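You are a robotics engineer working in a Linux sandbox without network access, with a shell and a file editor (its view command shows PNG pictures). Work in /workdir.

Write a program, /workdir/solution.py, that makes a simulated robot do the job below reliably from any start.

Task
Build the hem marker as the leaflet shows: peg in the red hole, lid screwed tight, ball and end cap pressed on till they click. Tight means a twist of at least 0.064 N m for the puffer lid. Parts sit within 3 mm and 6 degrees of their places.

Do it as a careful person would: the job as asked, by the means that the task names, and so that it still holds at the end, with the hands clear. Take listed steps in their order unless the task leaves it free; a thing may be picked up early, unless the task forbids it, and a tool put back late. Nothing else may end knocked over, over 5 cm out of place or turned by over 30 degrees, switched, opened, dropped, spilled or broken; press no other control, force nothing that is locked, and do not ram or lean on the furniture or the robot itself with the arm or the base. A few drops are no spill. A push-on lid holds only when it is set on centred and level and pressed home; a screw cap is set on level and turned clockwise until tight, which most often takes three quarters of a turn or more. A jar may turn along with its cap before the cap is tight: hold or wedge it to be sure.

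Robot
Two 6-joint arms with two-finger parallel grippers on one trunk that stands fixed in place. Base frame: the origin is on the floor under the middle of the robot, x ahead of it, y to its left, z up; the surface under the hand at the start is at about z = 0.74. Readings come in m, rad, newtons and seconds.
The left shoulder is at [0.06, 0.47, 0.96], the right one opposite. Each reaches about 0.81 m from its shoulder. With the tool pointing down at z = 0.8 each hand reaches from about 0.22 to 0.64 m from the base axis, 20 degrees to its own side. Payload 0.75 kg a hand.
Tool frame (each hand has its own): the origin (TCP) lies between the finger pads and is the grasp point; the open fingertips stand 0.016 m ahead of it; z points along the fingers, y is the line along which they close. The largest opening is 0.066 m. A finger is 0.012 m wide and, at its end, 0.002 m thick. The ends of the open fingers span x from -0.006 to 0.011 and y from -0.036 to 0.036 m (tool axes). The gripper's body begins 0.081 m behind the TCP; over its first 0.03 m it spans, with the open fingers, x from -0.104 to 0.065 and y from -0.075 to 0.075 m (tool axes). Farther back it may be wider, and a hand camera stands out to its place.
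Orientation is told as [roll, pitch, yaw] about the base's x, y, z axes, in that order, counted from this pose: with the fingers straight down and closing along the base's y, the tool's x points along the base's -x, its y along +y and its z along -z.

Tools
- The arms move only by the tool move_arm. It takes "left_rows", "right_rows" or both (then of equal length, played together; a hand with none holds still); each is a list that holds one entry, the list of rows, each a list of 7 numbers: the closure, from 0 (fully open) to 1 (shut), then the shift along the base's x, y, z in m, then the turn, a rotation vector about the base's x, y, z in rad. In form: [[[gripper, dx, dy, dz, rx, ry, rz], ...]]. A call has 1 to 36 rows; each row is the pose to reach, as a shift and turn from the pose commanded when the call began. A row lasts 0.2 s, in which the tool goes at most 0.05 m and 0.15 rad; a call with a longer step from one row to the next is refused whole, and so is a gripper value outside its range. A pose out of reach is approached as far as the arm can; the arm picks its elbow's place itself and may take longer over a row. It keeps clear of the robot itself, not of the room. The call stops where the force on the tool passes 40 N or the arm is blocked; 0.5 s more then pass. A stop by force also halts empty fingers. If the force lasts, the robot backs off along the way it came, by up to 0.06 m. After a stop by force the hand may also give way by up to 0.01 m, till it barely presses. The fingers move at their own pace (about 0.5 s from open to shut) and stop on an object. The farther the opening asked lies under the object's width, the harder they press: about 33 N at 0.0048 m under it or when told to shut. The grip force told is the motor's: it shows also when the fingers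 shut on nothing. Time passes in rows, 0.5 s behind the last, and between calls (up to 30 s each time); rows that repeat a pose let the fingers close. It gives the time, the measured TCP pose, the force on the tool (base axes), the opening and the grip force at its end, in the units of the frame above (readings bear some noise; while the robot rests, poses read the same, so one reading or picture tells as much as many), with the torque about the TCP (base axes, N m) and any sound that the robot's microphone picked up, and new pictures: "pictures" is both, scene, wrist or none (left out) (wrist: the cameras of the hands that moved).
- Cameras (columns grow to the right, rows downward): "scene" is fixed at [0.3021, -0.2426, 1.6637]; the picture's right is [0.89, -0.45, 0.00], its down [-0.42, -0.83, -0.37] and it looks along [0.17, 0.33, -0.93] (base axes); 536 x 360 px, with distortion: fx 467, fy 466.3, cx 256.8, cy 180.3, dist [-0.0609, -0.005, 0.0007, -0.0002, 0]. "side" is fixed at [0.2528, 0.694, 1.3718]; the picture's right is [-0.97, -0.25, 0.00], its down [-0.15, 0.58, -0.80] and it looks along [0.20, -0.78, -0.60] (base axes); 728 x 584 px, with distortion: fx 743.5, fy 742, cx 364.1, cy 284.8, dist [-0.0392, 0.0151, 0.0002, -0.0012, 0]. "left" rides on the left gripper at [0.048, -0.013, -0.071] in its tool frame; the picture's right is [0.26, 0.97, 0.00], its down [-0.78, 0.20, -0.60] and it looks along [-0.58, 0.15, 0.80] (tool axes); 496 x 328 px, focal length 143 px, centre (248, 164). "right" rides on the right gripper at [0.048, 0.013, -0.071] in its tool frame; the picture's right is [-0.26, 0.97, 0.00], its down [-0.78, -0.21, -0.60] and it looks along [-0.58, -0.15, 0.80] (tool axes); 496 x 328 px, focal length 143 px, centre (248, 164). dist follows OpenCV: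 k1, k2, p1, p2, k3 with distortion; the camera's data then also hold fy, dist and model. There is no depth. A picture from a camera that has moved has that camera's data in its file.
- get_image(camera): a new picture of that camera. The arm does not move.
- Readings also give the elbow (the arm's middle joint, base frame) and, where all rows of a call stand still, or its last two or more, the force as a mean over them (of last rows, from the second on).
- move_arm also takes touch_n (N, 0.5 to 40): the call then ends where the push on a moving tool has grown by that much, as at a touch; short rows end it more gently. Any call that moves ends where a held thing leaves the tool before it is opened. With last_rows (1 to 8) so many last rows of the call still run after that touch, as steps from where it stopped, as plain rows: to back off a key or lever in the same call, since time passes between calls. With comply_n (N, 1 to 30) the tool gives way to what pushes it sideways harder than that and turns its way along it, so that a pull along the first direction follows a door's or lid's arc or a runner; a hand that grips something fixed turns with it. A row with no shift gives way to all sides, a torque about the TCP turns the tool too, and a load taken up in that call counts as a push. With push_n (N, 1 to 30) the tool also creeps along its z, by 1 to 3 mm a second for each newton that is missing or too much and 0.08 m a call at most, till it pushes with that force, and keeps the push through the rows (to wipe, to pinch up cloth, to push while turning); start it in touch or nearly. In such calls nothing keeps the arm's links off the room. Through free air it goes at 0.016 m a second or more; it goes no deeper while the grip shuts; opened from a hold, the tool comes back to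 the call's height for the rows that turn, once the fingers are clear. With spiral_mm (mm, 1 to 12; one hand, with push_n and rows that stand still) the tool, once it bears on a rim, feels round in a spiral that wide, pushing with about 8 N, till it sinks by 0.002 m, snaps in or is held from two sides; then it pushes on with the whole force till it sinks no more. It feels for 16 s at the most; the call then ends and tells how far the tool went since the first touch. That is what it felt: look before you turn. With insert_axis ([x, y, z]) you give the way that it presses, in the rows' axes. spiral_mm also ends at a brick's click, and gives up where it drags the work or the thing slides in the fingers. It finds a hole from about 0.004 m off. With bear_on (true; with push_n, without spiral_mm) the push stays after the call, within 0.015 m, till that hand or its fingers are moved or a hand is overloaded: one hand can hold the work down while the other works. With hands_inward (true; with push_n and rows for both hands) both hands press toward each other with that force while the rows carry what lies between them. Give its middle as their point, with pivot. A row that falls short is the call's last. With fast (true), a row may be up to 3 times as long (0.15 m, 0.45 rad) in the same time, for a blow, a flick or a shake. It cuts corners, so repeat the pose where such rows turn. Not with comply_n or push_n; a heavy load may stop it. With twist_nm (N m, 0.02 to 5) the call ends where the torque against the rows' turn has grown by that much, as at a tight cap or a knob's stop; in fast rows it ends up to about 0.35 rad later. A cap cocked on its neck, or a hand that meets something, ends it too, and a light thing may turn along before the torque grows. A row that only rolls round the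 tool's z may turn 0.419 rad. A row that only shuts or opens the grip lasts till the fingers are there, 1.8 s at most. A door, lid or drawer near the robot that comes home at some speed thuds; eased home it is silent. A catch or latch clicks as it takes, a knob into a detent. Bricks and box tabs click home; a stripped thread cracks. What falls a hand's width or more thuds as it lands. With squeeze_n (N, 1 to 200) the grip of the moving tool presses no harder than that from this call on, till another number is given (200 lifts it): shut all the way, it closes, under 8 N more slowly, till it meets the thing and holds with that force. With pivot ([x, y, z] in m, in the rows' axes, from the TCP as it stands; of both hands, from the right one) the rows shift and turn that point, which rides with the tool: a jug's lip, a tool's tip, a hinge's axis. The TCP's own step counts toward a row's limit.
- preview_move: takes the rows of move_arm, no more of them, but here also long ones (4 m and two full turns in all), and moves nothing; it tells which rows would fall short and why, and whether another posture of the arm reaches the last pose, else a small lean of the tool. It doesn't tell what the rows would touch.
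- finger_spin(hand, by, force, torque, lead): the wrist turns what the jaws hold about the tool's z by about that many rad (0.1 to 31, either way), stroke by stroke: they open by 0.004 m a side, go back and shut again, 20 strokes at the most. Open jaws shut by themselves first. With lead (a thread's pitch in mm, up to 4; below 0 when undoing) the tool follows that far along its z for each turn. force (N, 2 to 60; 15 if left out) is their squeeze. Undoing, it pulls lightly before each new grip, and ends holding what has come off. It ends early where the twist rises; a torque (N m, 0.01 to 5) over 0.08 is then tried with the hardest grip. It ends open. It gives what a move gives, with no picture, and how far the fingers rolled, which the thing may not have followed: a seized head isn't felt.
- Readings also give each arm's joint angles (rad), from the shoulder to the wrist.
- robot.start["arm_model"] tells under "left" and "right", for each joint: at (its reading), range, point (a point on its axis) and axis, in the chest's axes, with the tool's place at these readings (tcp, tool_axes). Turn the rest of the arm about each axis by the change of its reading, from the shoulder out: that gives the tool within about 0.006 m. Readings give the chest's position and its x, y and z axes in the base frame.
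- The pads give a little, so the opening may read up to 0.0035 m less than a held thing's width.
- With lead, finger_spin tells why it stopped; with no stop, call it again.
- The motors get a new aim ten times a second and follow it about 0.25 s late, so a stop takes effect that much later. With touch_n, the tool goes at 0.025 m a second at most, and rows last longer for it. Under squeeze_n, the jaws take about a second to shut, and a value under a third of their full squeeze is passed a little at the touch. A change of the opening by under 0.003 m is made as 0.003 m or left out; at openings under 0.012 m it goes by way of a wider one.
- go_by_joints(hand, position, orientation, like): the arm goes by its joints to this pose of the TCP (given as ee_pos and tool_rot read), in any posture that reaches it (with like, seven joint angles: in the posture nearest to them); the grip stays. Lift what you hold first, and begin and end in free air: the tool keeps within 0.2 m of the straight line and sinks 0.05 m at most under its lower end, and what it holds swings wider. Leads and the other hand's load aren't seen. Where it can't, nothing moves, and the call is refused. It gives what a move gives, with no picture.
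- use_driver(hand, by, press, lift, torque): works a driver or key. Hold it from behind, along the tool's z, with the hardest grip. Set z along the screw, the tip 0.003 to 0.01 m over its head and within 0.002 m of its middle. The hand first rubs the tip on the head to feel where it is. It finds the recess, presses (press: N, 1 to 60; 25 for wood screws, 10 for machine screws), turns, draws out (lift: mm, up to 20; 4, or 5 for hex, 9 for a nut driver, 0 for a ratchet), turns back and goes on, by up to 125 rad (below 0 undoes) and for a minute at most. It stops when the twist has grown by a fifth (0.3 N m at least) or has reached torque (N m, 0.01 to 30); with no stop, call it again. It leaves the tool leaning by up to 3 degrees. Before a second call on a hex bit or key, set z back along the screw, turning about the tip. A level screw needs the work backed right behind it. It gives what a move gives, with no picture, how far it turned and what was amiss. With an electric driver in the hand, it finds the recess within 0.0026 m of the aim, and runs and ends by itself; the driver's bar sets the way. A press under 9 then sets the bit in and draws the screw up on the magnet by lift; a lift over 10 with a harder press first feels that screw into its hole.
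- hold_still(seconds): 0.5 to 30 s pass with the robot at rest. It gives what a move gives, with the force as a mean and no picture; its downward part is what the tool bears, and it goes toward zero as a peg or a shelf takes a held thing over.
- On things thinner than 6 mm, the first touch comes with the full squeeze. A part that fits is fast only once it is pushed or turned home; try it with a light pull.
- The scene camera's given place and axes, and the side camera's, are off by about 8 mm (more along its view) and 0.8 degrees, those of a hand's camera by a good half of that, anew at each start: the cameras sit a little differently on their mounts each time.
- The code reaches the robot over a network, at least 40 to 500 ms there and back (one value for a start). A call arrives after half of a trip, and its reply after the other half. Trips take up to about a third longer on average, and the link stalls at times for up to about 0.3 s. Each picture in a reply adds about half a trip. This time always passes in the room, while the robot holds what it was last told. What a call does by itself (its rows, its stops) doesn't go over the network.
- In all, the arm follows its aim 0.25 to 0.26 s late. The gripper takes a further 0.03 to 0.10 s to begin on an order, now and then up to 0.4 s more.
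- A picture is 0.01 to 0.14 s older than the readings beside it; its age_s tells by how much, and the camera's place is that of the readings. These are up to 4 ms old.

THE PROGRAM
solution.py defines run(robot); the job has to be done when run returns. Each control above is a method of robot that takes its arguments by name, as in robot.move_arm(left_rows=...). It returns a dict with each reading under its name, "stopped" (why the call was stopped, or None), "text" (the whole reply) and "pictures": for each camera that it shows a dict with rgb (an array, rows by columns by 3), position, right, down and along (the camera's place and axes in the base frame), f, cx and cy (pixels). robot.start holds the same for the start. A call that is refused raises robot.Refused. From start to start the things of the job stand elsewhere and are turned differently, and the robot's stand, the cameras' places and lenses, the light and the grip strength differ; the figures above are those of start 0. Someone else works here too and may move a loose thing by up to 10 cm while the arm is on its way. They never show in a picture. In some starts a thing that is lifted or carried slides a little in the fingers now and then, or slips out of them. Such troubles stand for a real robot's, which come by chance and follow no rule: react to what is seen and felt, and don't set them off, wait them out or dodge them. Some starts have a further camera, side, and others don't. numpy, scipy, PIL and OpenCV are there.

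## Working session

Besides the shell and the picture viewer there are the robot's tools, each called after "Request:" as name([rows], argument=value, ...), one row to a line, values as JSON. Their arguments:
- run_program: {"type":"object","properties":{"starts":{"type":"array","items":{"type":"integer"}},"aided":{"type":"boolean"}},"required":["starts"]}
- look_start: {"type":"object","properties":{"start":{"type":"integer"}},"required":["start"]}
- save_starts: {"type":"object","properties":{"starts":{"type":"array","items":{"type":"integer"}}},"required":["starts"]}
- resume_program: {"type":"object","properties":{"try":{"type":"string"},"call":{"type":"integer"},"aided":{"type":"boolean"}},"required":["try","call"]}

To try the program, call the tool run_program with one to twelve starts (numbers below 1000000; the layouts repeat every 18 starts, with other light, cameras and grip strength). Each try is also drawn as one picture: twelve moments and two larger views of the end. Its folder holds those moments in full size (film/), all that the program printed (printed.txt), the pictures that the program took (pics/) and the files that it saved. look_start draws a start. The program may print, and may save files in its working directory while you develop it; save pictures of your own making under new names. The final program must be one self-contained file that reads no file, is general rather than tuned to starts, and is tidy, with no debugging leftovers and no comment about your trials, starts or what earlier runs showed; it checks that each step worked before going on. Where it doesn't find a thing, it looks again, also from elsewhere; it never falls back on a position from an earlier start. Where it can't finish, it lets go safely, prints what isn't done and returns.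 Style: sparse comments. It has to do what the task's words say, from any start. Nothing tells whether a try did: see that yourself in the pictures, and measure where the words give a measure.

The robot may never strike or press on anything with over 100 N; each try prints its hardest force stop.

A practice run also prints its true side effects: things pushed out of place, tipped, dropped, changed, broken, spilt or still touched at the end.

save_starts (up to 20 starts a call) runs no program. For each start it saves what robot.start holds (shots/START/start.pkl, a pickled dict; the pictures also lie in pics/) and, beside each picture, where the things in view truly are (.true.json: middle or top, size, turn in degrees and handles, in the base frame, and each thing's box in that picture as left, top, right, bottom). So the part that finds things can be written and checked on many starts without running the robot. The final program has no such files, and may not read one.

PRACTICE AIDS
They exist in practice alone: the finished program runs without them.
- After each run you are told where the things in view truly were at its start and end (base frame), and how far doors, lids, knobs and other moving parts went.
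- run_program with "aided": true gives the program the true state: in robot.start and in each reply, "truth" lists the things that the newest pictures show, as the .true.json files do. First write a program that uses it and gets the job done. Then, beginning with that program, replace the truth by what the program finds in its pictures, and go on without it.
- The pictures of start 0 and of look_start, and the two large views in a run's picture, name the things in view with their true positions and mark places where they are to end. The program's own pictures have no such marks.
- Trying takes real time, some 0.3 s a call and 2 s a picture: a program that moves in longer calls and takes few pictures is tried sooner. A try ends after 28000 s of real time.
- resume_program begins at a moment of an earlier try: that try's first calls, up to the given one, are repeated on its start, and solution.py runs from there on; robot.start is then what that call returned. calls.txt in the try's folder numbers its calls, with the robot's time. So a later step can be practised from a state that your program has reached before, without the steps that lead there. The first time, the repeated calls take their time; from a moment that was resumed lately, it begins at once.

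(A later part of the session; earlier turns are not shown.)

```bash
cd /workdir; cat src/d_kinematics.py src/e_belief.py src/f_arm.py
```

```text
# ---------------------------------------------------------------- kinematics

JOINTS = [0, 1, 3, 4, 5, 6]
JOINT_AXES = (2, 1, 1, 0, 1, 0)
DOWN = np.diag([-1., 1., -1.])
FLANGE = frame(R=np.array([[0., 0, 1], [0, 1, 0], [-1, 0, 0]]))


def read_pose(reply, side):
    roll, pitch, yaw = reply[side + '_tool_rot']
    return frame(reply[side + '_ee_pos'], (about(2, yaw) @ about(1, pitch) @ about(0, roll))[:3, :3] @ DOWN)


def told_pose(T):
    M = T[:3, :3] @ DOWN
    angles = [np.arctan2(M[2, 1], M[2, 2]), np.arctan2(-M[2, 0], np.hypot(*M[2, 1:])), heading(M[:, 0])]
    return {'position': T[:3, 3].tolist(), 'orientation': [float(a) for a in angles]}


class Kinematics:
    """An arm as its motors report it. Angles: azimuth, shoulder, elbow, forearm roll, wrist bend, hand roll."""

    def __init__(self, start, side):
        model, chest = start['arm_model'][side], np.round(start['chest position'], 2)
        point = np.array(model['point'])[JOINTS] + chest
        tool = frame(np.array(model['tcp']) + chest, np.array(model['tool_axes']).T)
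        self.shoulder = point[1]
        self.upper, self.fore, self.hand = np.linalg.norm(np.diff([*point[[1, 2, 4]], tool[:3, 3]], axis=0), axis=1)
        at = np.array(model['at'])[JOINTS]
        q = self.solve(tool)[0]
        if at[4] < 0:
            q = self.flipped(q)
        self.sign = np.sign((self.axes(self.links(q)) * np.array(model['axis'])[JOINTS]).sum(1))
        self.zero = wrap(q - self.sign * at)
        self.limits = np.sort(self.zero + self.sign * np.array(model['range'])[JOINTS].T, axis=0)

    @staticmethod
    def flipped(q):
        return np.r_[q[:3], wrap(q[3] + np.pi), -q[4], wrap(q[5] + np.pi)]

    def links(self, q):
        """The frames of the six links and of the tool."""
        q = np.asarray(q, float)
        T, out = frame(self.shoulder), []
        for k, length in enumerate((0, 0, self.upper, 0, self.fore, 0)):
            T = T @ frame((length, 0, 0)) @ about(JOINT_AXES[k], q[..., k])
            out.append(T)
        return np.stack(out + [T @ frame((self.hand, 0, 0)) @ FLANGE], -3)

    def tool(self, q):
        return self.links(q)[..., 6, :, :]

    @staticmethod
    def axes(links):
        return links[range(6), :3, JOINT_AXES]

    def jacobian(self, q):
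        links = self.links(q)
        axes = self.axes(links)
        return np.vstack([np.cross(axes, links[6, :3, 3] - links[:6, :3, 3]).T, axes.T])

    def solve(self, T):
        """Angles for tool poses, elbow up and wrist bent forward, and the wrist's distance from the shoulder."""
        d = T[..., :3, 3] - self.hand * T[..., :3, 2] - self.shoulder
        a, b, r = self.upper, self.fore, np.linalg.norm(d, axis=-1)
        azimuth = np.arctan2(d[..., 1], d[..., 0])
        shoulder = -np.arcsin(d[..., 2] / r) - np.arccos(np.clip((a * a + r * r - b * b) / (2 * a * r), -1, 1))
        elbow = np.arccos(np.clip((r * r - a * a - b * b) / (2 * a * b), -1, 1))
        M = about(1, -shoulder - elbow) @ about(2, -azimuth) @ T @ FLANGE.T
        return np.stack([azimuth, shoulder, elbow, np.arctan2(M[..., 1, 0], -M[..., 2, 0]),
                         np.arccos(np.clip(M[..., 0, 0], -1, 1)), np.arctan2(M[..., 0, 1], M[..., 0, 2])], -1), r

    def read(self, reply, side):
        """The angles that agree best with the joint readings and the tool pose reading."""
        q = self.zero + self.sign * np.array(reply[side + '_joint angles'])[JOINTS]
        weight = 1 / np.array([0.12 * MM] * 3 + [0.9e-3] * 3)
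        J = self.jacobian(q) * weight[:, None]
        miss = offset(self.tool(q), read_pose(reply, side)) * weight
        return q + np.linalg.solve(J.T @ J + np.eye(6) / 0.6e-3 ** 2, J.T @ miss)

    def load(self, q):
        """Roughly the torques that the arm's weight puts on its joints."""
        links = self.links(q)
        axes, torque = self.axes(links), np.zeros(6)
        for k, mass, at in ((1, 0.8, (0.2, 0, 0)), (2, 0.73, (0.19, 0, 0)), (4, 0.11, (0.03, 0, 0)), (6, 0.7, (-0.01, 0, -0.1))):
            n = min(k + 1, 6)
            torque[:n] += (axes[:n] * np.cross(apply(links[k], at) - links[:n, :3, 3], -9.81 * mass * EZ)).sum(1)
        return torque


# ---------------------------------------------------------------- belief

class Node:
    """An uncertain pose, told in its parent's frame."""
    size = 6

    def __init__(self, belief, T, parent=None):
        self.belief, self.T, self.parent = belief, T, parent
        self.slot = belief.enrol(self)

    def move(self, step):
        self.T = nudge(self.T, step)

    def slope(self):
        return np.eye(6)

    def world(self):
        return self.parent.world() @ self.T if self.parent else self.T

    def rides_on(self, other):
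        return self is other or bool(self.parent and self.parent.rides_on(other))

    def twist(self, point):
        """How a point of it shifts and turns in the base's axes with each unknown."""
        G = self.parent.twist(point) if self.parent else np.zeros((6, len(self.belief.cover)))
        G[:, self.slot] = lever(self.world(), point) @ self.slope()
        return G

    def play(self, shift, twist, axes=np.eye(3), pivot=None):
        """The ways it may move, given as spreads along and about some axes."""
        T = self.world()
        spread = np.r_[np.broadcast_to(shift, 3) * MM, np.broadcast_to(twist, 3) * DEG]
        return np.linalg.solve(lever(T, T[:3, 3] if pivot is None else pivot), np.kron(np.eye(2), axes) * spread)

    def loosen(self, play, afresh=False):
        if afresh:
            self.belief.cover[self.slot] = self.belief.cover[:, self.slot] = 0
        self.belief.cover[self.slot, self.slot] += play @ play.T

    def fade(self, keep):
        scale = np.ones(len(self.belief.cover))
        scale[self.slot] = keep
        self.belief.cover *= np.outer(scale, scale)

    def attach(self, parent):
        T, F = self.world(), np.eye(len(self.belief.cover))
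        G = self.twist(T[:3, 3]) - (parent.twist(T[:3, 3]) if parent else 0)
        F[self.slot] = np.linalg.solve(lever(T, T[:3, 3]), G)
        self.belief.cover = F @ self.belief.cover @ F.T
        self.parent = parent
        self.put(T)

    def put(self, T):
        self.T = inv(self.parent.world()) @ T if self.parent else T


def lever(T, point):
    """Takes a twist in the frame T to the shift and turn at a point, in the base's axes."""
    L = np.zeros((6, 6))
    L[:3, :3] = L[3:, 3:] = T[:3, :3]
    L[:3, 3:] = skew(T[:3, 3] - point) @ T[:3, :3]
    return L


class Camera(Node):
    def __init__(self, belief, T, shift, twist, parent=None):
        super().__init__(belief, T, parent)
        self.gain = np.ones(3, np.float32)
        self.loosen(self.play(shift, twist, self.world()[:3, :3]))


class Part(Node):
    def __init__(self, belief, name, kind):
        super().__init__(belief, np.eye(4))
        self.name, self.kind, self.lying, self.proof = name, kind, kind.rests[0], 0.0
        self.known = self.sure = self.clicked = self.done = False
        self.seat = None

    def placed(self):
        return self.known and (not isinstance(self.parent, Part) or self.parent.placed())

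    def centre(self):
        return apply(self.world(), self.kind.bulk.centre)

    def loosen(self, play, afresh=False):
        super().loosen(play * np.r_[np.ones(5), not self.kind.round][:, None], afresh)

    def rattle(self, keep):
        """Lets a fitted part move within its play."""
        T, shift, twist, height = self.seat
        self.fade(keep)
        self.T = blend(T, self.T, keep)
        self.loosen(self.play(shift, twist, self.world()[:3, :3], apply(self.world(), EZ * height * MM)) * np.sqrt(1 - keep ** 2))

    def sliding(self, shift, twist):
        return self.play((shift, shift, 0.1), (0.1, 0.1, twist), pivot=self.centre())


class Hand(Node):
    """Where a tool truly is: the motors' readings corrected for joint offsets, flex, the arm's seat and a wobble."""
    size = 24
    SPREAD = np.r_[20, 20, 25, 55, 35, 35, 0, 4, 5, 15, 15, 15, 5, 5, 5, 9, 9, 9] * 1e-3
    WOBBLE = np.r_[[0.35 * MM] * 3, [0.12 * DEG] * 3]

    def __init__(self, belief, kinematics, q):
        super().__init__(belief, np.eye(4))
        self.kinematics, self.fault, self.q, self.load = kinematics, np.zeros(24), q, kinematics.load(q)
        self.loosen(np.diag(np.r_[self.SPREAD, self.WOBBLE]))
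        self.move(0)

    def move(self, step):
        self.fault = self.fault + step
        self.seat = shifted(turned(np.eye(4), self.fault[15:18], self.kinematics.shoulder), self.fault[12:15])
        self.wobble = nudge(np.eye(4), self.fault[18:])
        self.angles = self.q + self.fault[:6] + self.fault[6:12] * self.load
        self.T = self.tool(self.angles)

    def slope(self):
        J = self.kinematics.jacobian(self.angles)
        seat = lever(frame(self.kinematics.shoulder), self.T[:3, 3])
        return np.c_[np.kron(np.eye(2), self.T[:3, :3].T) @ np.c_[J, J * self.load, seat], np.eye(6)]

    def arrive(self, q, shaken=0.0):
        """Takes new readings. The farther it went, the less is left of the old wobble."""
        keep = np.exp(-norm(q - self.q) / 0.2 - 0.03)
        fade = np.r_[np.ones(18), [keep] * 6]
        self.fade(fade)
        self.loosen(np.diag(np.r_[np.zeros(18), self.WOBBLE * np.sqrt(1 - keep ** 2 + shaken ** 2)]))
        self.q, self.load = q, self.kinematics.load(q)
        self.move(self.fault * (fade - 1))

    def links(self, angles):
        return self.seat @ self.kinematics.links(angles)

    def tool(self, angles):
        return self.links(angles)[..., 6, :, :] @ self.wobble

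    def solve(self, T):
        return self.kinematics.solve(inv(self.seat) @ T @ inv(self.wobble))

    def follow(self, poses):
        return np.unwrap(np.vstack([self.angles, self.solve(np.array(poses))[0]]), axis=0)[1:]

    def reading(self, angles):
        q = angles - self.fault[:6]
        return q - self.fault[6:12] * self.kinematics.load(q)


class Belief:
    """All uncertain poses with their joint covariance, corrected by pictures."""

    def __init__(self):
        self.nodes, self.cover = [], np.zeros((0, 0))

    def enrol(self, node):
        self.nodes.append(node)
        self.cover = np.pad(self.cover, (0, node.size))
        return slice(len(self.cover) - node.size, len(self.cover))

    def memory(self):
        return self.cover.copy(), [dict(vars(node)) for node in self.nodes]

    def recall(self, memory):
        self.cover = memory[0].copy()
        for node, fields in zip(self.nodes, memory[1]):
            vars(node).update(fields)

    def settle(self, outlines, tolerances, moved):
        """Two steps towards the poses that meet the targets; returns the covariance that would follow."""
        twists = [outline.twist() for outline in outlines]
        for _ in range(2):
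            A, b = np.zeros_like(self.cover), np.zeros(len(moved))
            for outline, G, tolerance in zip(outlines, twists, tolerances):
                H, e = outline.evidence(tolerance)
                A += G.T @ H @ G
                b -= G.T @ e
            cover = np.linalg.solve(np.eye(len(b)) + self.cover @ A, self.cover)
            step = cover @ (b + A @ moved) - moved
            moved += step
            for node in self.nodes:
                node.move(step[node.slot])
        return (cover + cover.T) / 2

    def fit(self, views):
        """Fits all poses to the views, coarsely by colour, then by edges; returns the outlines."""
        moved = np.zeros(len(self.cover))
        outlines = [outline for view in views for outline in view.outlines()]
        radii = np.minimum([2.6 * outline.doubt(self.cover) for outline in outlines], 48)
        if (radii > 4).any():
            while (radii > 4).any():
                for outline, radius in zip(outlines, radii):
                    outline.place(outline.body.world())
                    outline.slide(radius) if radius > 4 else outline.snap(3)
                self.settle(outlines, 0.7 * radii.clip(3), moved)
                radii = radii / 2.2
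            outlines = [outline for view in views for outline in view.outlines()]
        for radius in (3.5, 2.5, 1.5, 1.5):
            for outline in outlines:
                outline.place(outline.body.world())
                outline.snap(radius)
            sound = [outline for outline in outlines if radius > 2 or outline.quality() > 0.3]
            cover = self.settle(sound, [0.6 * radius] * len(sound), moved)
        self.cover = cover
        return outlines


def hunt(views, node, play, count=2000):
    """Searches widely for where a node's outlines fit the colours best; returns that fit."""
    rng, best = np.random.default_rng(0), 0.0
    for reach in (2.2, 1.6, 1.3):
        tries = rng.uniform(-1, 1, (count, play.shape[1])) @ play.T
        tries[0] = 0
        total, weight = np.zeros(count), 6.0
        for outline in [outline for view in views for outline in view.outlines(node)]:
            pick, G = outline.sparse(), outline.twist()[:, node.slot]
            if len(pick):
                T, C = outline.body.world(), outline.view.camera.world()
                twists = tries @ G.T
                arms = outline.X[pick] @ T[:3, :3].T
                swept = np.cross(twists[:, 3:], arms[:, None])
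                X = T[:3, 3] + arms[:, None] + twists[:, :3] + swept + np.cross(twists[:, 3:], swept) / 2
                share = outline.weight[pick] * outline.weight[outline.rim].sum() / outline.weight[pick].sum()
                total += share @ outline.contrast(outline.view.pixels(apply(inv(C), X)), reach, pick)
                weight += share.sum()
        node.move(tries[np.argmax(total)])
        play, count, best = play * 0.3, 400, float(total.max() / weight)
    return best


# ---------------------------------------------------------------- arms

FULL_WIDTH = 66 * MM


class Arm:
    """An arm with its hand and camera. Its joints sag and stick, so the aims lead the wanted angles."""
    SAG = np.array([0, -2.7, -2.5, -6, -6.5, 0]) * 1e-3
    GIVE = np.array([7, 7, 7, 18, 19, 40]) * 1e-3

    def __init__(self, belief, start, side):
        self.side, self.kinematics = side, Kinematics(start, side)
        self.hand = Hand(belief, self.kinematics, self.kinematics.read(start, side))
        mount = inv(read_pose(start, side)) @ camera_pose(start['pictures'][side])
        self.camera = Camera(belief, mount, 4.5, 0.3, self.hand)
        self.aim, self.width, self.closure = self.hand.q, start[side + '_width'], 0.0
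        self.extra, self.run = np.zeros((2, 6)), np.zeros(6)
        self.held = self.grasp = self.source = None
        self.adrift = True
        self.home = frame((0.28, 1.04 * self.kinematics.shoulder[1], 1.04), DOWN)

    def band(self, q):
        """The least and the most by which the aim can differ from angles at rest."""
        load = self.kinematics.load(q)
        half = np.array([4.5, 1.5 + 1.5 * abs(load[1]), 7, 2.4, 1.3, 5]) * 1e-3
        return np.sort(self.SAG * load + np.array([-half, half]) + self.extra, axis=0)

    def aims_along(self, path):
        q, aim, aims, self.run = self.hand.q, self.aim, [], np.zeros(6)
        for goal in map(self.hand.reading, path):
            lo, hi = self.band(goal)
            step = (goal - q) * (np.abs(goal - q) > 4e-4)
            aim = np.where(step != 0, goal + np.where(step > 0, hi, lo), np.clip(aim, q + lo, q + hi))
            if not aims:
                aims.append(aim - step)
            q, self.run = q + step, self.run * (self.run * step >= 0) + step
            aims.append(aim)
        return np.array(aims)

    def slope(self, point):
        return lever(frame(self.hand.T[:3, 3]), point) @ self.kinematics.jacobian(self.hand.angles)

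    def lead(self, force, point):
        """By how much the aims must lead for the hand to push with a force at a point."""
        return self.GIVE * (force @ self.slope(point)[:3])

    def sway(self, point):
        """The angles per shift of a point on the hand, sparing the joints that stick most."""
        lo, hi = self.band(self.hand.q)
        J = self.slope(point) * np.r_[1, 1, 1, [0.04] * 3][:, None]
        return np.linalg.solve(J.T @ J + np.diag(2 * (hi - lo)) ** 2, J[:3].T)

    def eased(self, path, pace):
        """Angles for each row along a path, starting and ending gently."""
        path = np.array(path)
        steps = np.linspace(0, len(path) - 1, 25)
        dense = np.array([np.interp(steps, range(len(path)), joint) for joint in path.T]).T
        cost = np.r_[0, np.cumsum(self.stride(dense) + 1e-9)]
        marks = ease(int(1.5 * cost[-1] / pace) + 2) * cost[-1]
        return np.array([np.interp(marks, cost, joint) for joint in dense.T]).T

    def stride(self, angles):
        """The steps between angles as shares of the longest row."""
        T = self.kinematics.tool(angles)
        turning = np.arccos(np.clip(((T[1:, :3, :3] * T[:-1, :3, :3]).sum((1, 2)) - 1) / 2, -1, 1))
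        joints = np.abs(np.diff(angles, axis=0)).max(1)
        return np.max([norm(np.diff(T[:, :3, 3], axis=0)) / 0.048, turning / 0.145, joints / 0.2], axis=0)

    def note(self, reply, driven, free):
        """Takes new readings, and learns from how the joints followed through free air."""
        q = self.kinematics.read(reply, self.side)
        if driven and reply['stopped']:
            self.aim, self.adrift = q, True
        elif driven and free:
            self.extra += 0.2 * np.clip(self.aim - q - self.band(q), -0.008, 0.008) * [self.run < -0.006, self.run > 0.006]
        self.hand.arrive(q, 0.0 if free else 1.0)
        self.width, self.force = reply[self.side + '_width'], np.array(reply[self.side + '_wrist_force'])

    def hold(self):
        """The grasp as it turned out."""
        return Grasp(inv(self.held.T), self.grasp.width, self.grasp.point, 0.0, self.grasp.fits)

    def fingers(self, width=None):
        return [(FINGERS[side], frame(EY * side * (self.width if width is None else width) / 2)) for side in (1, -1)]

    def bulks(self, angles=None):
        links = self.hand.links(self.hand.angles if angles is None else angles)
        found = [(PALM, links[6]), (FOREARM, links[2])] + [(bulk, links[6] @ T) for bulk, T in self.fingers()]
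        return found + ([(self.held.kind.bulk, links[6] @ self.held.T)] if self.held else [])

    def screens(self, own):
        """The bodies with which it hides things from a camera."""
        links = inv(self.hand.T) @ self.hand.links(self.hand.angles)
        found = [Body(bulk.shape, self.hand, T, False, (1.2 if own else 2.5) * MM) for bulk, T in self.fingers()]
        if not own:
            found += [Body(shape, self.hand, links[k], False, 4 * MM) for shape, k in ((PALM.shape, 6), (FOREARM.shape, 2), (UPPER_ARM, 1))]
        return found

    def strain(self, T):
        """Angles for tool poses and how awkward they are; infinite where out of reach."""
        angles, reach = self.hand.solve(T)
        q, (lo, hi) = angles - self.hand.fault[:6], self.kinematics.limits
        spare = np.minimum(q - lo, hi - q).min(-1)
        cost = 2 * ramp(reach, 0.52, 0.578) ** 2 + 2 * ramp(q[..., 4], 0.65, 0.22) ** 2 + ramp(spare, 0.4, 0.05) ** 2
        return angles, np.where((reach < 0.578) & (q[..., 4] > 0.22) & (q[..., 4] < 1.95) & (spare > 0.05), cost, np.inf)


def ease(steps):
    t = np.arange(1, steps + 1) / steps
    return t * t * (3 - 2 * t)
```

```bash
cd /workdir; cat src/c_vision.py; cat dev/x_dev.py dev/x_try.py dev/x_rec.py dev/build.py
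```

```text
# ---------------------------------------------------------------- pictures

TABLE_RGB = np.array([105., 121., 109.])


def sample(image, uv):
    flat = np.asarray(uv, np.float32).reshape(-1, 2)
    pad = 256 - len(flat) % 256
    grid = np.vstack([flat, np.zeros((pad, 2), np.float32)]).reshape(-1, 256, 2)
    out = cv2.remap(image, grid, None, cv2.INTER_LINEAR, borderMode=cv2.BORDER_REPLICATE)
    return out.reshape((-1,) + image.shape[2:])[:len(flat)].reshape(np.shape(uv)[:-1] + image.shape[2:])


def camera_pose(picture):
    u, _, vt = np.linalg.svd(np.array([picture[k] for k in ('right', 'down', 'along')], float).T)
    return frame(picture['position'], u @ vt)


class Body:
    """A shape that rides on a node; one that is not fitted only hides others."""

    def __init__(self, shape, node, local=np.eye(4), fitted=True, grow=0.3 * MM):
        self.shape, self.node, self.local, self.fitted, self.grow = shape, node, local, fitted, grow

    def world(self):
        return self.node.world() @ self.local


class Sight:
    """How bodies should show in a camera."""

    def __init__(self, picture, camera, bodies):
        self.f = np.array([picture['f'], picture.get('fy', picture['f'])], float)
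        self.c = np.array([picture['cx'], picture['cy']], float) - 0.5
        self.camera, self.bodies, self.size = camera, bodies, np.array(np.shape(picture['rgb'])[1::-1])

    def pixels(self, Xc):
        return Xc[..., :2] / np.maximum(Xc[..., 2:], 1e-4) * self.f + self.c

    def project(self, X):
        return self.pixels(apply(inv(self.camera.world()), X))

    def inside(self, uv, border=3):
        return ((uv > border) & (uv < self.size - 1 - border)).all(-1)

    def unexplained(self):
        """1 where no known body covers the picture."""
        mask, to_camera = np.ones(self.size[::-1], np.uint8), inv(self.camera.world())
        for body in self.bodies:
            for piece in body.shape:
                Xc = apply(to_camera @ body.world(), piece.points)
                if Xc[:, 2].min() > 0.01:
                    cv2.fillConvexPoly(mask, cv2.convexHull(self.pixels(Xc).round().astype(np.int32)), 0)
        return cv2.erode(mask, np.ones((3, 3)))

    def outlines(self, mover=None, only=None):
        """The visible outlines of all fitted bodies, or of those that a given node moves in the picture."""
        eye, screens = self.camera.world()[:3, 3], []
        for body in self.bodies:
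            T = body.world()
            screens += [(body, piece, inv(T), apply(T, piece.centre) - eye) for piece in body.shape if isinstance(piece, Solid)]
        rays, radii = np.array([s[3] for s in screens]), np.array([s[1].radius + 2 * s[0].grow for s in screens])
        found = []
        for body in self.bodies:
            if not body.fitted or only and body.node not in only or mover and body.node.rides_on(mover) == self.camera.rides_on(mover):
                continue
            outline = Outline(self, body.shape, body.world(), body)
            if outline.weight.sum() >= 4:
                X = apply(body.world(), outline.X)
                middle = X.mean(0) - eye
                apart = np.arccos(np.clip(rays @ unit(middle) / norm(rays), -1, 1))
                near = (apart < half_angle(radii, rays) + half_angle(norm(X - X.mean(0)).max(), middle))
                seen = np.ones(len(X), bool)
                for k in np.nonzero(near & (norm(rays) - radii < norm(X - eye).max()))[0]:
                    owner, piece, N, _ = screens[k]
                    hidden = piece.hides(apply(N, eye), apply(N, X), -0.1 * MM if owner is body else owner.grow)
                    seen &= ~hidden | (owner is body and outline.piece == body.shape.index(piece))
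                outline.keep(seen)
            if outline.weight.sum() >= 4:
                found.append(outline)
        return found


class View(Sight):
    """A picture, undistorted and balanced on the green table."""

    def __init__(self, picture, camera, bodies, table):
        super().__init__(picture, camera, bodies)
        rgb = np.asarray(picture['rgb'])[..., :3].astype(np.float32)
        if picture.get('dist') is not None:
            K = np.array([[self.f[0], 0, self.c[0]], [0, self.f[1], self.c[1]], [0, 0, 1]])
            rgb = cv2.undistort(rgb, K, np.asarray(picture['dist'], float))
        Xc = apply(inv(camera.world()), table)
        uv = self.pixels(Xc)
        u, v = uv[self.inside(uv) & (Xc[:, 2] > 0.03)].astype(int).T
        bare = rgb[v, u][self.unexplained()[v, u] > 0]
        if len(bare) > 150:
            camera.gain = (TABLE_RGB / np.median(bare + 1, axis=0)).astype(np.float32)
        self.rgb, self.glare = rgb * camera.gain, ramp(rgb[..., :2].min(2), 225, 248)
        soft = cv2.GaussianBlur(self.rgb, (0, 0), 0.6) + 8
        self.light = np.log(soft.sum(2) / np.float32(TABLE_RGB.sum() + 24))
        self.red, self.blue = np.log(soft[..., 0] / soft[..., 1]), np.log(soft[..., 2] / soft[..., 1])
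        self.maps = {}
        sums = cv2.blur(cv2.blur(np.dstack([self.like('table') * self.light, self.like('table')]), (31, 31)), (31, 31))
        self.light -= sums[..., 0] / (sums[..., 1] + 0.03)

    def like(self, colour):
        """How well each pixel fits a colour, from 0 to 1."""
        if colour not in self.maps:
            l, a, b = self.light, self.red, self.blue
            self.maps[colour] = {
                'table': lambda: ramp(np.hypot(a + 0.14, b + 0.11), 0.14, 0.08) * ramp(l, -1.1, -0.8),
                'navy': lambda: ramp(b, 0.0, 0.16) * ramp(a, -0.04, -0.14),
                'sky': lambda: ramp(b, 0.04, 0.24) * ramp(a, -0.22, -0.34) * ramp(l, -0.65, -0.35),
                'wood': lambda: ramp(a, -0.04, 0.12) * ramp(a, 0.55, 0.4) * ramp(b, -0.12, -0.3),
                'brass': lambda: np.maximum(ramp(a, -0.06, 0.1) * ramp(a, 0.6, 0.45) * ramp(b, -0.15, -0.45), 0.7 * self.glare),
                'red': lambda: ramp(a, 0.05, 0.45) * ramp(b + 0.5 * a, -0.2, 0.0),
                'orange': lambda: ramp(a, 0.15, 0.55) * ramp(b, 0.0, -0.18),
                'white': lambda: np.maximum(ramp(np.hypot(a, b) - 0.25 * l.clip(0.1), 0.11, 0.03) * ramp(l, -0.5, -0.15), 0.7 * self.glare),
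                'steel': lambda: ramp(np.hypot(a, b), 0.14, 0.06),
                'void': lambda: ramp(cv2.medianBlur((l * 60 + 160).clip(0, 255).astype(np.uint8), 21) / 60 - 160 / 60 - l, 0.08, 0.4),
                'black': lambda: ramp(l, -0.15, -0.45) * ramp(np.hypot(a, b) + 0.1 * l, 0.13, 0.06),
            }[colour]().astype(np.float32)
        return self.maps[colour]


def half_angle(radius, ray):
    return np.where(radius < norm(ray), np.arcsin(np.minimum(radius / norm(ray), 1)), np.pi)


class Outline:
    """Points along the edges of a shape as a view should show them, and where they are found."""

    def __init__(self, view, shape, T, body=None, spacing=2.0):
        self.view, self.shape, self.body = view, shape, body
        M = inv(view.camera.world()) @ T
        eye, edges = inv(M)[:3, 3], []
        for k, piece in enumerate(shape):
            ends, rim = piece.edges(eye)
            edges.append(np.c_[piece.points[ends].reshape(-1, 6), np.tile([*piece.centre, k], (len(rim), 1)), rim])
        edges = np.vstack(edges)
        a, b = apply(M, edges[:, :3]), apply(M, edges[:, 3:6])
        length = norm(view.pixels(a) - view.pixels(b))
        count = np.where(np.maximum(a[:, 2], b[:, 2]) > 0.01, np.clip(np.round(length / spacing), 1, 70), 0).astype(int)
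        i = np.repeat(np.arange(len(edges)), count)
        t = (np.arange(len(i)) - np.repeat(np.cumsum(count) - count, count) + 0.5) / count[i]
        self.along = edges[i, 3:6] - edges[i, :3]
        self.X = edges[i, :3] + self.along * t[:, None]
        self.inward, self.piece, self.rim = edges[i, 6:9] - self.X, edges[i, 9].astype(int), edges[i, 10] > 0
        self.weight = np.minimum(length[i] / count[i] / spacing, 1)
        self.place(T)
        self.target, self.trust, self.noise = self.uv, np.zeros(len(i)), 1.0
        self.keep((self.depth > 0.015) & view.inside(self.uv))

    def keep(self, which):
        for name in ('X', 'along', 'inward', 'piece', 'rim', 'weight', 'uv', 'depth', 'normal', 'target', 'trust'):
            setattr(self, name, getattr(self, name)[which])

    def place(self, T):
        M = inv(self.view.camera.world()) @ T
        Xc = apply(M, np.array([self.X, self.X + self.along * 1e-3, self.X + self.inward * 1e-3]))
        self.uv, along, inward = self.view.pixels(Xc)
        normal = (along - self.uv)[:, ::-1] * (1, -1) / (norm(along - self.uv)[:, None] + 1e-12)
        self.normal = normal * np.where((normal * (inward - self.uv)).sum(1) > 0, -1, 1)[:, None]
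        self.depth = Xc[0, :, 2]

    def contrast(self, uv, reach=1.4, which=slice(None)):
        """At places uv (points by candidates by 2): how much more of its colour lies inside than outside."""
        out = np.zeros(uv.shape[:2], np.float32)
        colours, rim = np.array([str(piece.colour) for piece in self.shape])[self.piece[which]], self.rim[which]
        for colour in set(colours[rim]):
            i = rim & (colours == colour)
            step, like = self.normal[which][i, None] * reach, self.view.like(colour)
            out[i] = sample(like, uv[i] - step) - sample(like, uv[i] + step)
        return out

    def sparse(self, most=120):
        pick = np.nonzero(self.rim)[0]
        return pick[::len(pick) // most + 1]

    def slide(self, radius):
        """Finds the shift of the whole outline in the picture that fits its colours best."""
        pick, step = self.sparse(), max(1.0, radius / 12)
        self.trust, self.noise = np.zeros(len(self.X)), 2 + step
        if self.weight[pick].sum() < 3:
            return 0.0
        g = np.arange(-np.ceil(radius / step), np.ceil(radius / step) + 0.1) * step
        shifts = np.stack(np.meshgrid(g, g), -1).reshape(-1, 2)
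        fit = self.weight[pick] @ self.contrast(self.uv[pick, None] + shifts, 1.0 + 0.6 * step, pick) / self.weight[pick].sum()
        best = np.argmax(fit * (1 - 0.15 * (shifts ** 2).sum(1) / radius ** 2))
        self.target = self.uv + shifts[best]
        self.trust[pick] = self.weight[pick] * ramp(fit[best], 0.08, 0.25)
        return float(fit[best])

    def snap(self, radius):
        """Finds for each point the nearest fitting edge in the picture."""
        s = np.arange(-radius - 1, radius + 1.01, 0.5)
        line = self.uv[:, None] + self.normal[:, None] * s[:, None]
        side = self.normal[:, None, ::-1] * (0.7, -0.7)
        rgb = (sample(self.view.rgb, line + side) + sample(self.view.rgb, line - side)) / 2
        slope = norm(rgb[:, 2:] - rgb[:, :-2])
        before, mid, after = slope[:, :-2], slope[:, 1:-1], slope[:, 2:]
        s = s[2:-2]
        strength = ramp(mid / (rgb[:, 2:-2].mean(2) + 25), 0.03, 0.22) * (mid >= before) * (mid > after)
        match = np.where(self.rim[:, None], 0.35 + 0.65 * ramp(self.contrast(line[:, 2:-2]), -0.05, 0.45), 0.7)
        worth = np.sqrt(strength) * match
        i, k = np.arange(len(line)), np.argmax(worth * np.exp(-0.7 * (s / radius) ** 2), axis=1)
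        bend = np.minimum(before + after - 2 * mid, -1e-6)[i, k]
        self.target = self.uv + self.normal * (s[k] + 0.25 * np.clip((before - after)[i, k] / bend, -2, 2))[:, None]
        self.trust, self.noise = self.weight * worth[i, k], 0.7

    def misses(self):
        """The misses along the normals in pixels, and their change with a twist of the body about its origin."""
        view, C, T = self.view, self.view.camera.world(), self.body.world()
        Xc = apply(inv(C) @ T, self.X)
        g = self.normal * view.f / Xc[:, 2:]
        g = np.c_[g, -(g * Xc[:, :2]).sum(1) / Xc[:, 2]] @ C[:3, :3].T
        return ((view.pixels(Xc) - self.target) * self.normal).sum(1), np.c_[g, np.cross(self.X @ T[:3, :3].T, g)]

    def twist(self):
        origin = self.body.world()[:3, 3]
        return self.body.node.twist(origin) - self.view.camera.twist(origin)

    def doubt(self, cover):
        """By how many pixels the outline may be off."""
        J, G = self.misses()[1], self.twist()
        return np.sqrt(((J @ (G @ cover @ G.T)) * J).sum(1).max())

    def evidence(self, tolerance):
        """What the targets tell of the twist, allowing that the outline is a little swollen or displaced."""
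        miss, J = self.misses()
        w = self.trust / (1 + (miss / tolerance) ** 2) ** 2 / self.noise ** 2 / (1 + self.trust.sum() / 200)
        slack = np.hypot(0.2 * self.noise, 0.1 * MM * self.view.f[0] / self.depth.mean())
        J = np.c_[J, self.rim * 1.5, self.normal]
        H, e = J.T @ (J * w[:, None]), J.T @ (w * miss)
        K = H[:6, 6:] @ np.linalg.inv(H[6:, 6:] + np.eye(3) / slack ** 2)
        return H[:6, :6] - K @ H[6:, :6], e[:6] - K @ e[6:]

    def quality(self):
        """The share of the outline that lies on an edge of the picture."""
        hit = (np.abs(self.misses()[0]) < 0.9) & (self.trust > 0.25 * self.weight)
        share = self.weight * np.where(self.rim, 1, 0.3)
        return float(share @ hit / share.sum())
import os, sys, types, io, traceback
if __name__ not in sys.modules or sys.modules[__name__].__dict__ is not globals():
    _m=types.ModuleType(__name__); _m.__dict__.update(globals()); sys.modules[__name__]=_m
NM={'foot':'marker foot','rule':'marker rule','peg':'height peg','slider':'marker slider','puffer':'chalk puffer','cartridge':'chalk cartridge','lid':'puffer lid','ball':'puffer ball','cap':'end cap','leaflet':'hem marker leaflet','rest':'rule rest'}
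np.set_printoptions(suppress=True, precision=1, linewidth=200)
_LOG=[None]
def log(*a):
    if _LOG[0] is None: _LOG[0]=open('dev.txt','w')
    print(*a,file=_LOG[0],flush=True)
def save_state(w,tag):
    class P(pickle.Pickler):
        def persistent_id(s,o):
            if isinstance(o,Kind): return ('kind',next(n for n,p in w.parts.items() if p.kind is o))
            if isinstance(o,type) and o.__module__==__name__: return ('cls',o.__name__)
    state={k:v for k,v in vars(w).items() if k not in('robot','views','outlines','survey')}
    with open(f'state_{w.robot.n}.pkl','wb') as f: P(f).dump(state)
    log('STATE',w.robot.n,tag)
def load_state(path,cls,robot):
    kinds=make_kinds()
    class U(pickle.Unpickler):
        def persistent_load(s,k): return kinds[k[1]] if k[0]=='kind' else globals()[k[1]]
    w=cls.__new__(cls); w.rng=np.random.default_rng(0); vars(w).update(U(open(path,'rb')).load()); w.robot=robot; w.views=[]; w.outlines=[]
    return w
def overlay(view,outlines,s=2,g=0.7):
    im=cv2.resize(view.rgb.clip(0,255),None,fx=s,fy=s,interpolation=cv2.INTER_CUBIC).clip(0,255); im=(255*(im/255.)**g).astype(np.uint8)
    for o in outlines:
        if o.view is view:
            o.place(o.body.world()); uv=np.round(o.uv*s+(s-1)/2).astype(int); hit=(np.abs(o.misses()[0])<0.9)&(o.trust>0.25*o.weight)
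            im[uv[:,1].clip(0,len(im)-1),uv[:,0].clip(0,im.shape[1]-1)]=np.where(hit[:,None],(0,255,255),(255,0,255))
    return im[...,::-1]
def dev(base):
  class Dev(base):
    def look(s,*names):
        super().look(*names)
        for n,v in zip(names,s.views): cv2.imwrite(f'look_{s.robot.n:03d}_{n}.png',overlay(v,s.outlines))
        log(s.robot.n,'look',*[n[0] for n in names],' '.join('%s %.2f/%d'%(n[:3],*s.seen(p)) for n,p in s.parts.items() if s.seen(p)[1]>15),*['MISSING '+p.name for p in s.loose() if not p.known])
    def note(s,reply,*a,**k):
        t=reply['text']
        if reply['stopped'] or any(x in t for x in('click','thud','crack','sound','hear')): log(s.robot.n,'REPLY',(reply['stopped'] or '').split(';')[0].split('): ')[-1][:45],[l for l in t.split('\n') if any(x in l for x in('click','thud','crack','sound','hear'))])
        return super().note(reply,*a,**k)
    def pick(s,arm,part,T,g):
        log(s.robot.n,'PICK',part.name,arm.side,'z',(T@g.T)[:3,2].round(1),'at',T[:3,3]*1e3,'t %.0f cpu %.0f'%(s.robot.clock,time.process_time())); super().pick(arm,part,T,g)
        log(s.robot.n,'held',gap(g.T,inv(part.T))*np.r_[[1e3]*3,[1/DEG]*3],'width %.1f'%(arm.width*1e3))
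    def put(s,arm,T):
        log(s.robot.n,'PUT',arm.held.name,T[:3,3]*1e3,'up',T[2,:3]); super().put(arm,T)
    def drag(s,arm,g,T):
        f=lambda T:'%d,%d,%d'%(T[0,3]*1e3,T[1,3]*1e3,heading(T[:,0])/DEG)
        log(s.robot.n,'DRAG',arm.side,f(s.parts['foot'].world()),'->',f(T)); super().drag(arm,g,T); log('   got',f(s.parts['foot'].world()))
    def advance(s,mate):
        save_state(s,mate.name)
        try: return super().advance(mate)
        except Trouble as t:
            log(s.robot.n,'TROUBLE',t,tr(s,mate.name)); s.__dict__.setdefault('bad',[]).append(mate.name)
            if s.bad.count(mate.name)>=MOST: raise RuntimeError('too many troubles: '+str(t))
            raise
    def anchor(s,arm,aim):
        q=arm.hand.T; super().anchor(arm,aim); log(s.robot.n,'anchor',offset(q,arm.hand.T)[:3]*1e3,s.robot.last['stopped'])
  return Dev

class Fitting(Fitting):
    def tell(s,what):
        T,home=s.part.world(),s.host.world()@s.mate.home; miss=s.tip()-apply(home,s.mate.tip); side=home[:3,:3].T@(miss+s.way()*s.out())
        slant=rotvec(swing(home[:3,2],T[:3,2])) if s.part.kind.round else offset(home,T)[3:]
        log(s.shop.robot.n,'  ',s.mate.name,what,'side',side[:2]*1e3,'past %.1f'%((s.mate.depth-s.out())*1e3),'out %.1f'%(s.out()*1e3),'slant',slant/DEG)
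    def watch(s): super().watch(); s.tell('seen')
    def feed(s,out,radius=0.0,force=0.0,*a,**k):
        r=super().feed(out,radius,force,*a,**k); s.tell('feed(%.1f r%.1f f%.1f) F%s'%(out*1e3,radius*1e3,force,s.arm.force.round())); return r
    def release(s):
        try: super().release()
        finally: s.tell('FREE q%.2f %s'%(s.shop.seen(s.part)[0],tr(s.shop,s.mate.name,s.mate.host)))
    def carry_out(s):
        log(s.shop.robot.n,'FIT',s.mate.name,s.arm.side,'tool z',s.tool(0)[:3,2]); super().carry_out()
    def push(s,aim):
        r=super().push(aim); s.tell('push F%s w%.1f %s'%(s.arm.force.round(),s.arm.width*1e3,tr(s.shop,s.mate.name,'foot'))); return r
def tr(w,*names):
    T=w.robot.truth; return ' | '.join('%s %s y%d t%s'%(n[:3],(np.array(T[NM[n]]['centre'])*1e3).astype(int),T[NM[n]]['yaw'],T[NM[n]].get('tilt')) for n in names if NM[n] in T)
class Screwing(Screwing):
    def sweep(s,end,force=0.0,**k):
        r=super().sweep(end,force,**k)
        if force: log(s.shop.robot.n,'   stroke %d/%d'%(s.angle()/DEG,s.span/DEG),'out %.1f'%(s.out()*1e3),'tq %d'%(r[s.arm.side+'_wrist_torque'][2]*1e3),'w%.1f'%(s.arm.width*1e3),tr(s.shop,'lid','foot'))
        return r
    def carry_out(s):
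        log('SCREW',s.arm.side,s.tool(0)[:3,2]); return super().carry_out()
MOST=4; RESUME=None
def run(robot):
    r=Recorder(robot); t0=time.time()
    if RESUME: w=load_state(RESUME,dev(Fitter),r); r.n=int(RESUME.split('_')[-1][:-4]); w.survey=lambda:None; w.bad=[]
    else: w=dev(Fitter)(r)
    try: w.build(); w.finish()
    except Exception:
        log(traceback.format_exc()); print(traceback.format_exc().splitlines()[-1])
    log('END calls',r.n,'cpu %.0f'%time.process_time(),[m.name for m in MATES if not w.parts[m.name].done])
import pickle, time
class Recorder:
    def __init__(s,robot):
        s.robot,s.Refused,s.start,s.n=robot,robot.Refused,robot.start,0; s.file=open('log.pkl','wb'); s.truth={}; s.keep('start',{},robot.start)
    def keep(s,name,kw,o):
        for t in o.get('truth') or []: s.truth[t['name']]=t
        pickle.dump((s.n,name,kw,{**o,'pictures':{c:{k:v for k,v in p.items() if k!='rgb'} for c,p in o.get('pictures',{}).items()}}),s.file); s.file.flush(); s.last=o; s.clock=o.get('clock',s.__dict__.get('clock'))
    def __getattr__(s,name):
        def call(**kw):
            s.n+=1; o=getattr(s.robot,name)(**kw); s.keep(name,kw,o); return o
        return call
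import glob,sys,os
mods=sys.argv[1] if len(sys.argv)>1 else None
src=''.join(open(f).read() for f in sorted(glob.glob('/workdir/src/*.py')) if not mods or mods=='all' or os.path.basename(f)[0] in mods)
for extra in sys.argv[2:]: src+='\n\n'+open(extra).read()
open('/workdir/solution.py','w').write(src); print(src.count('\n'),'lines')
```

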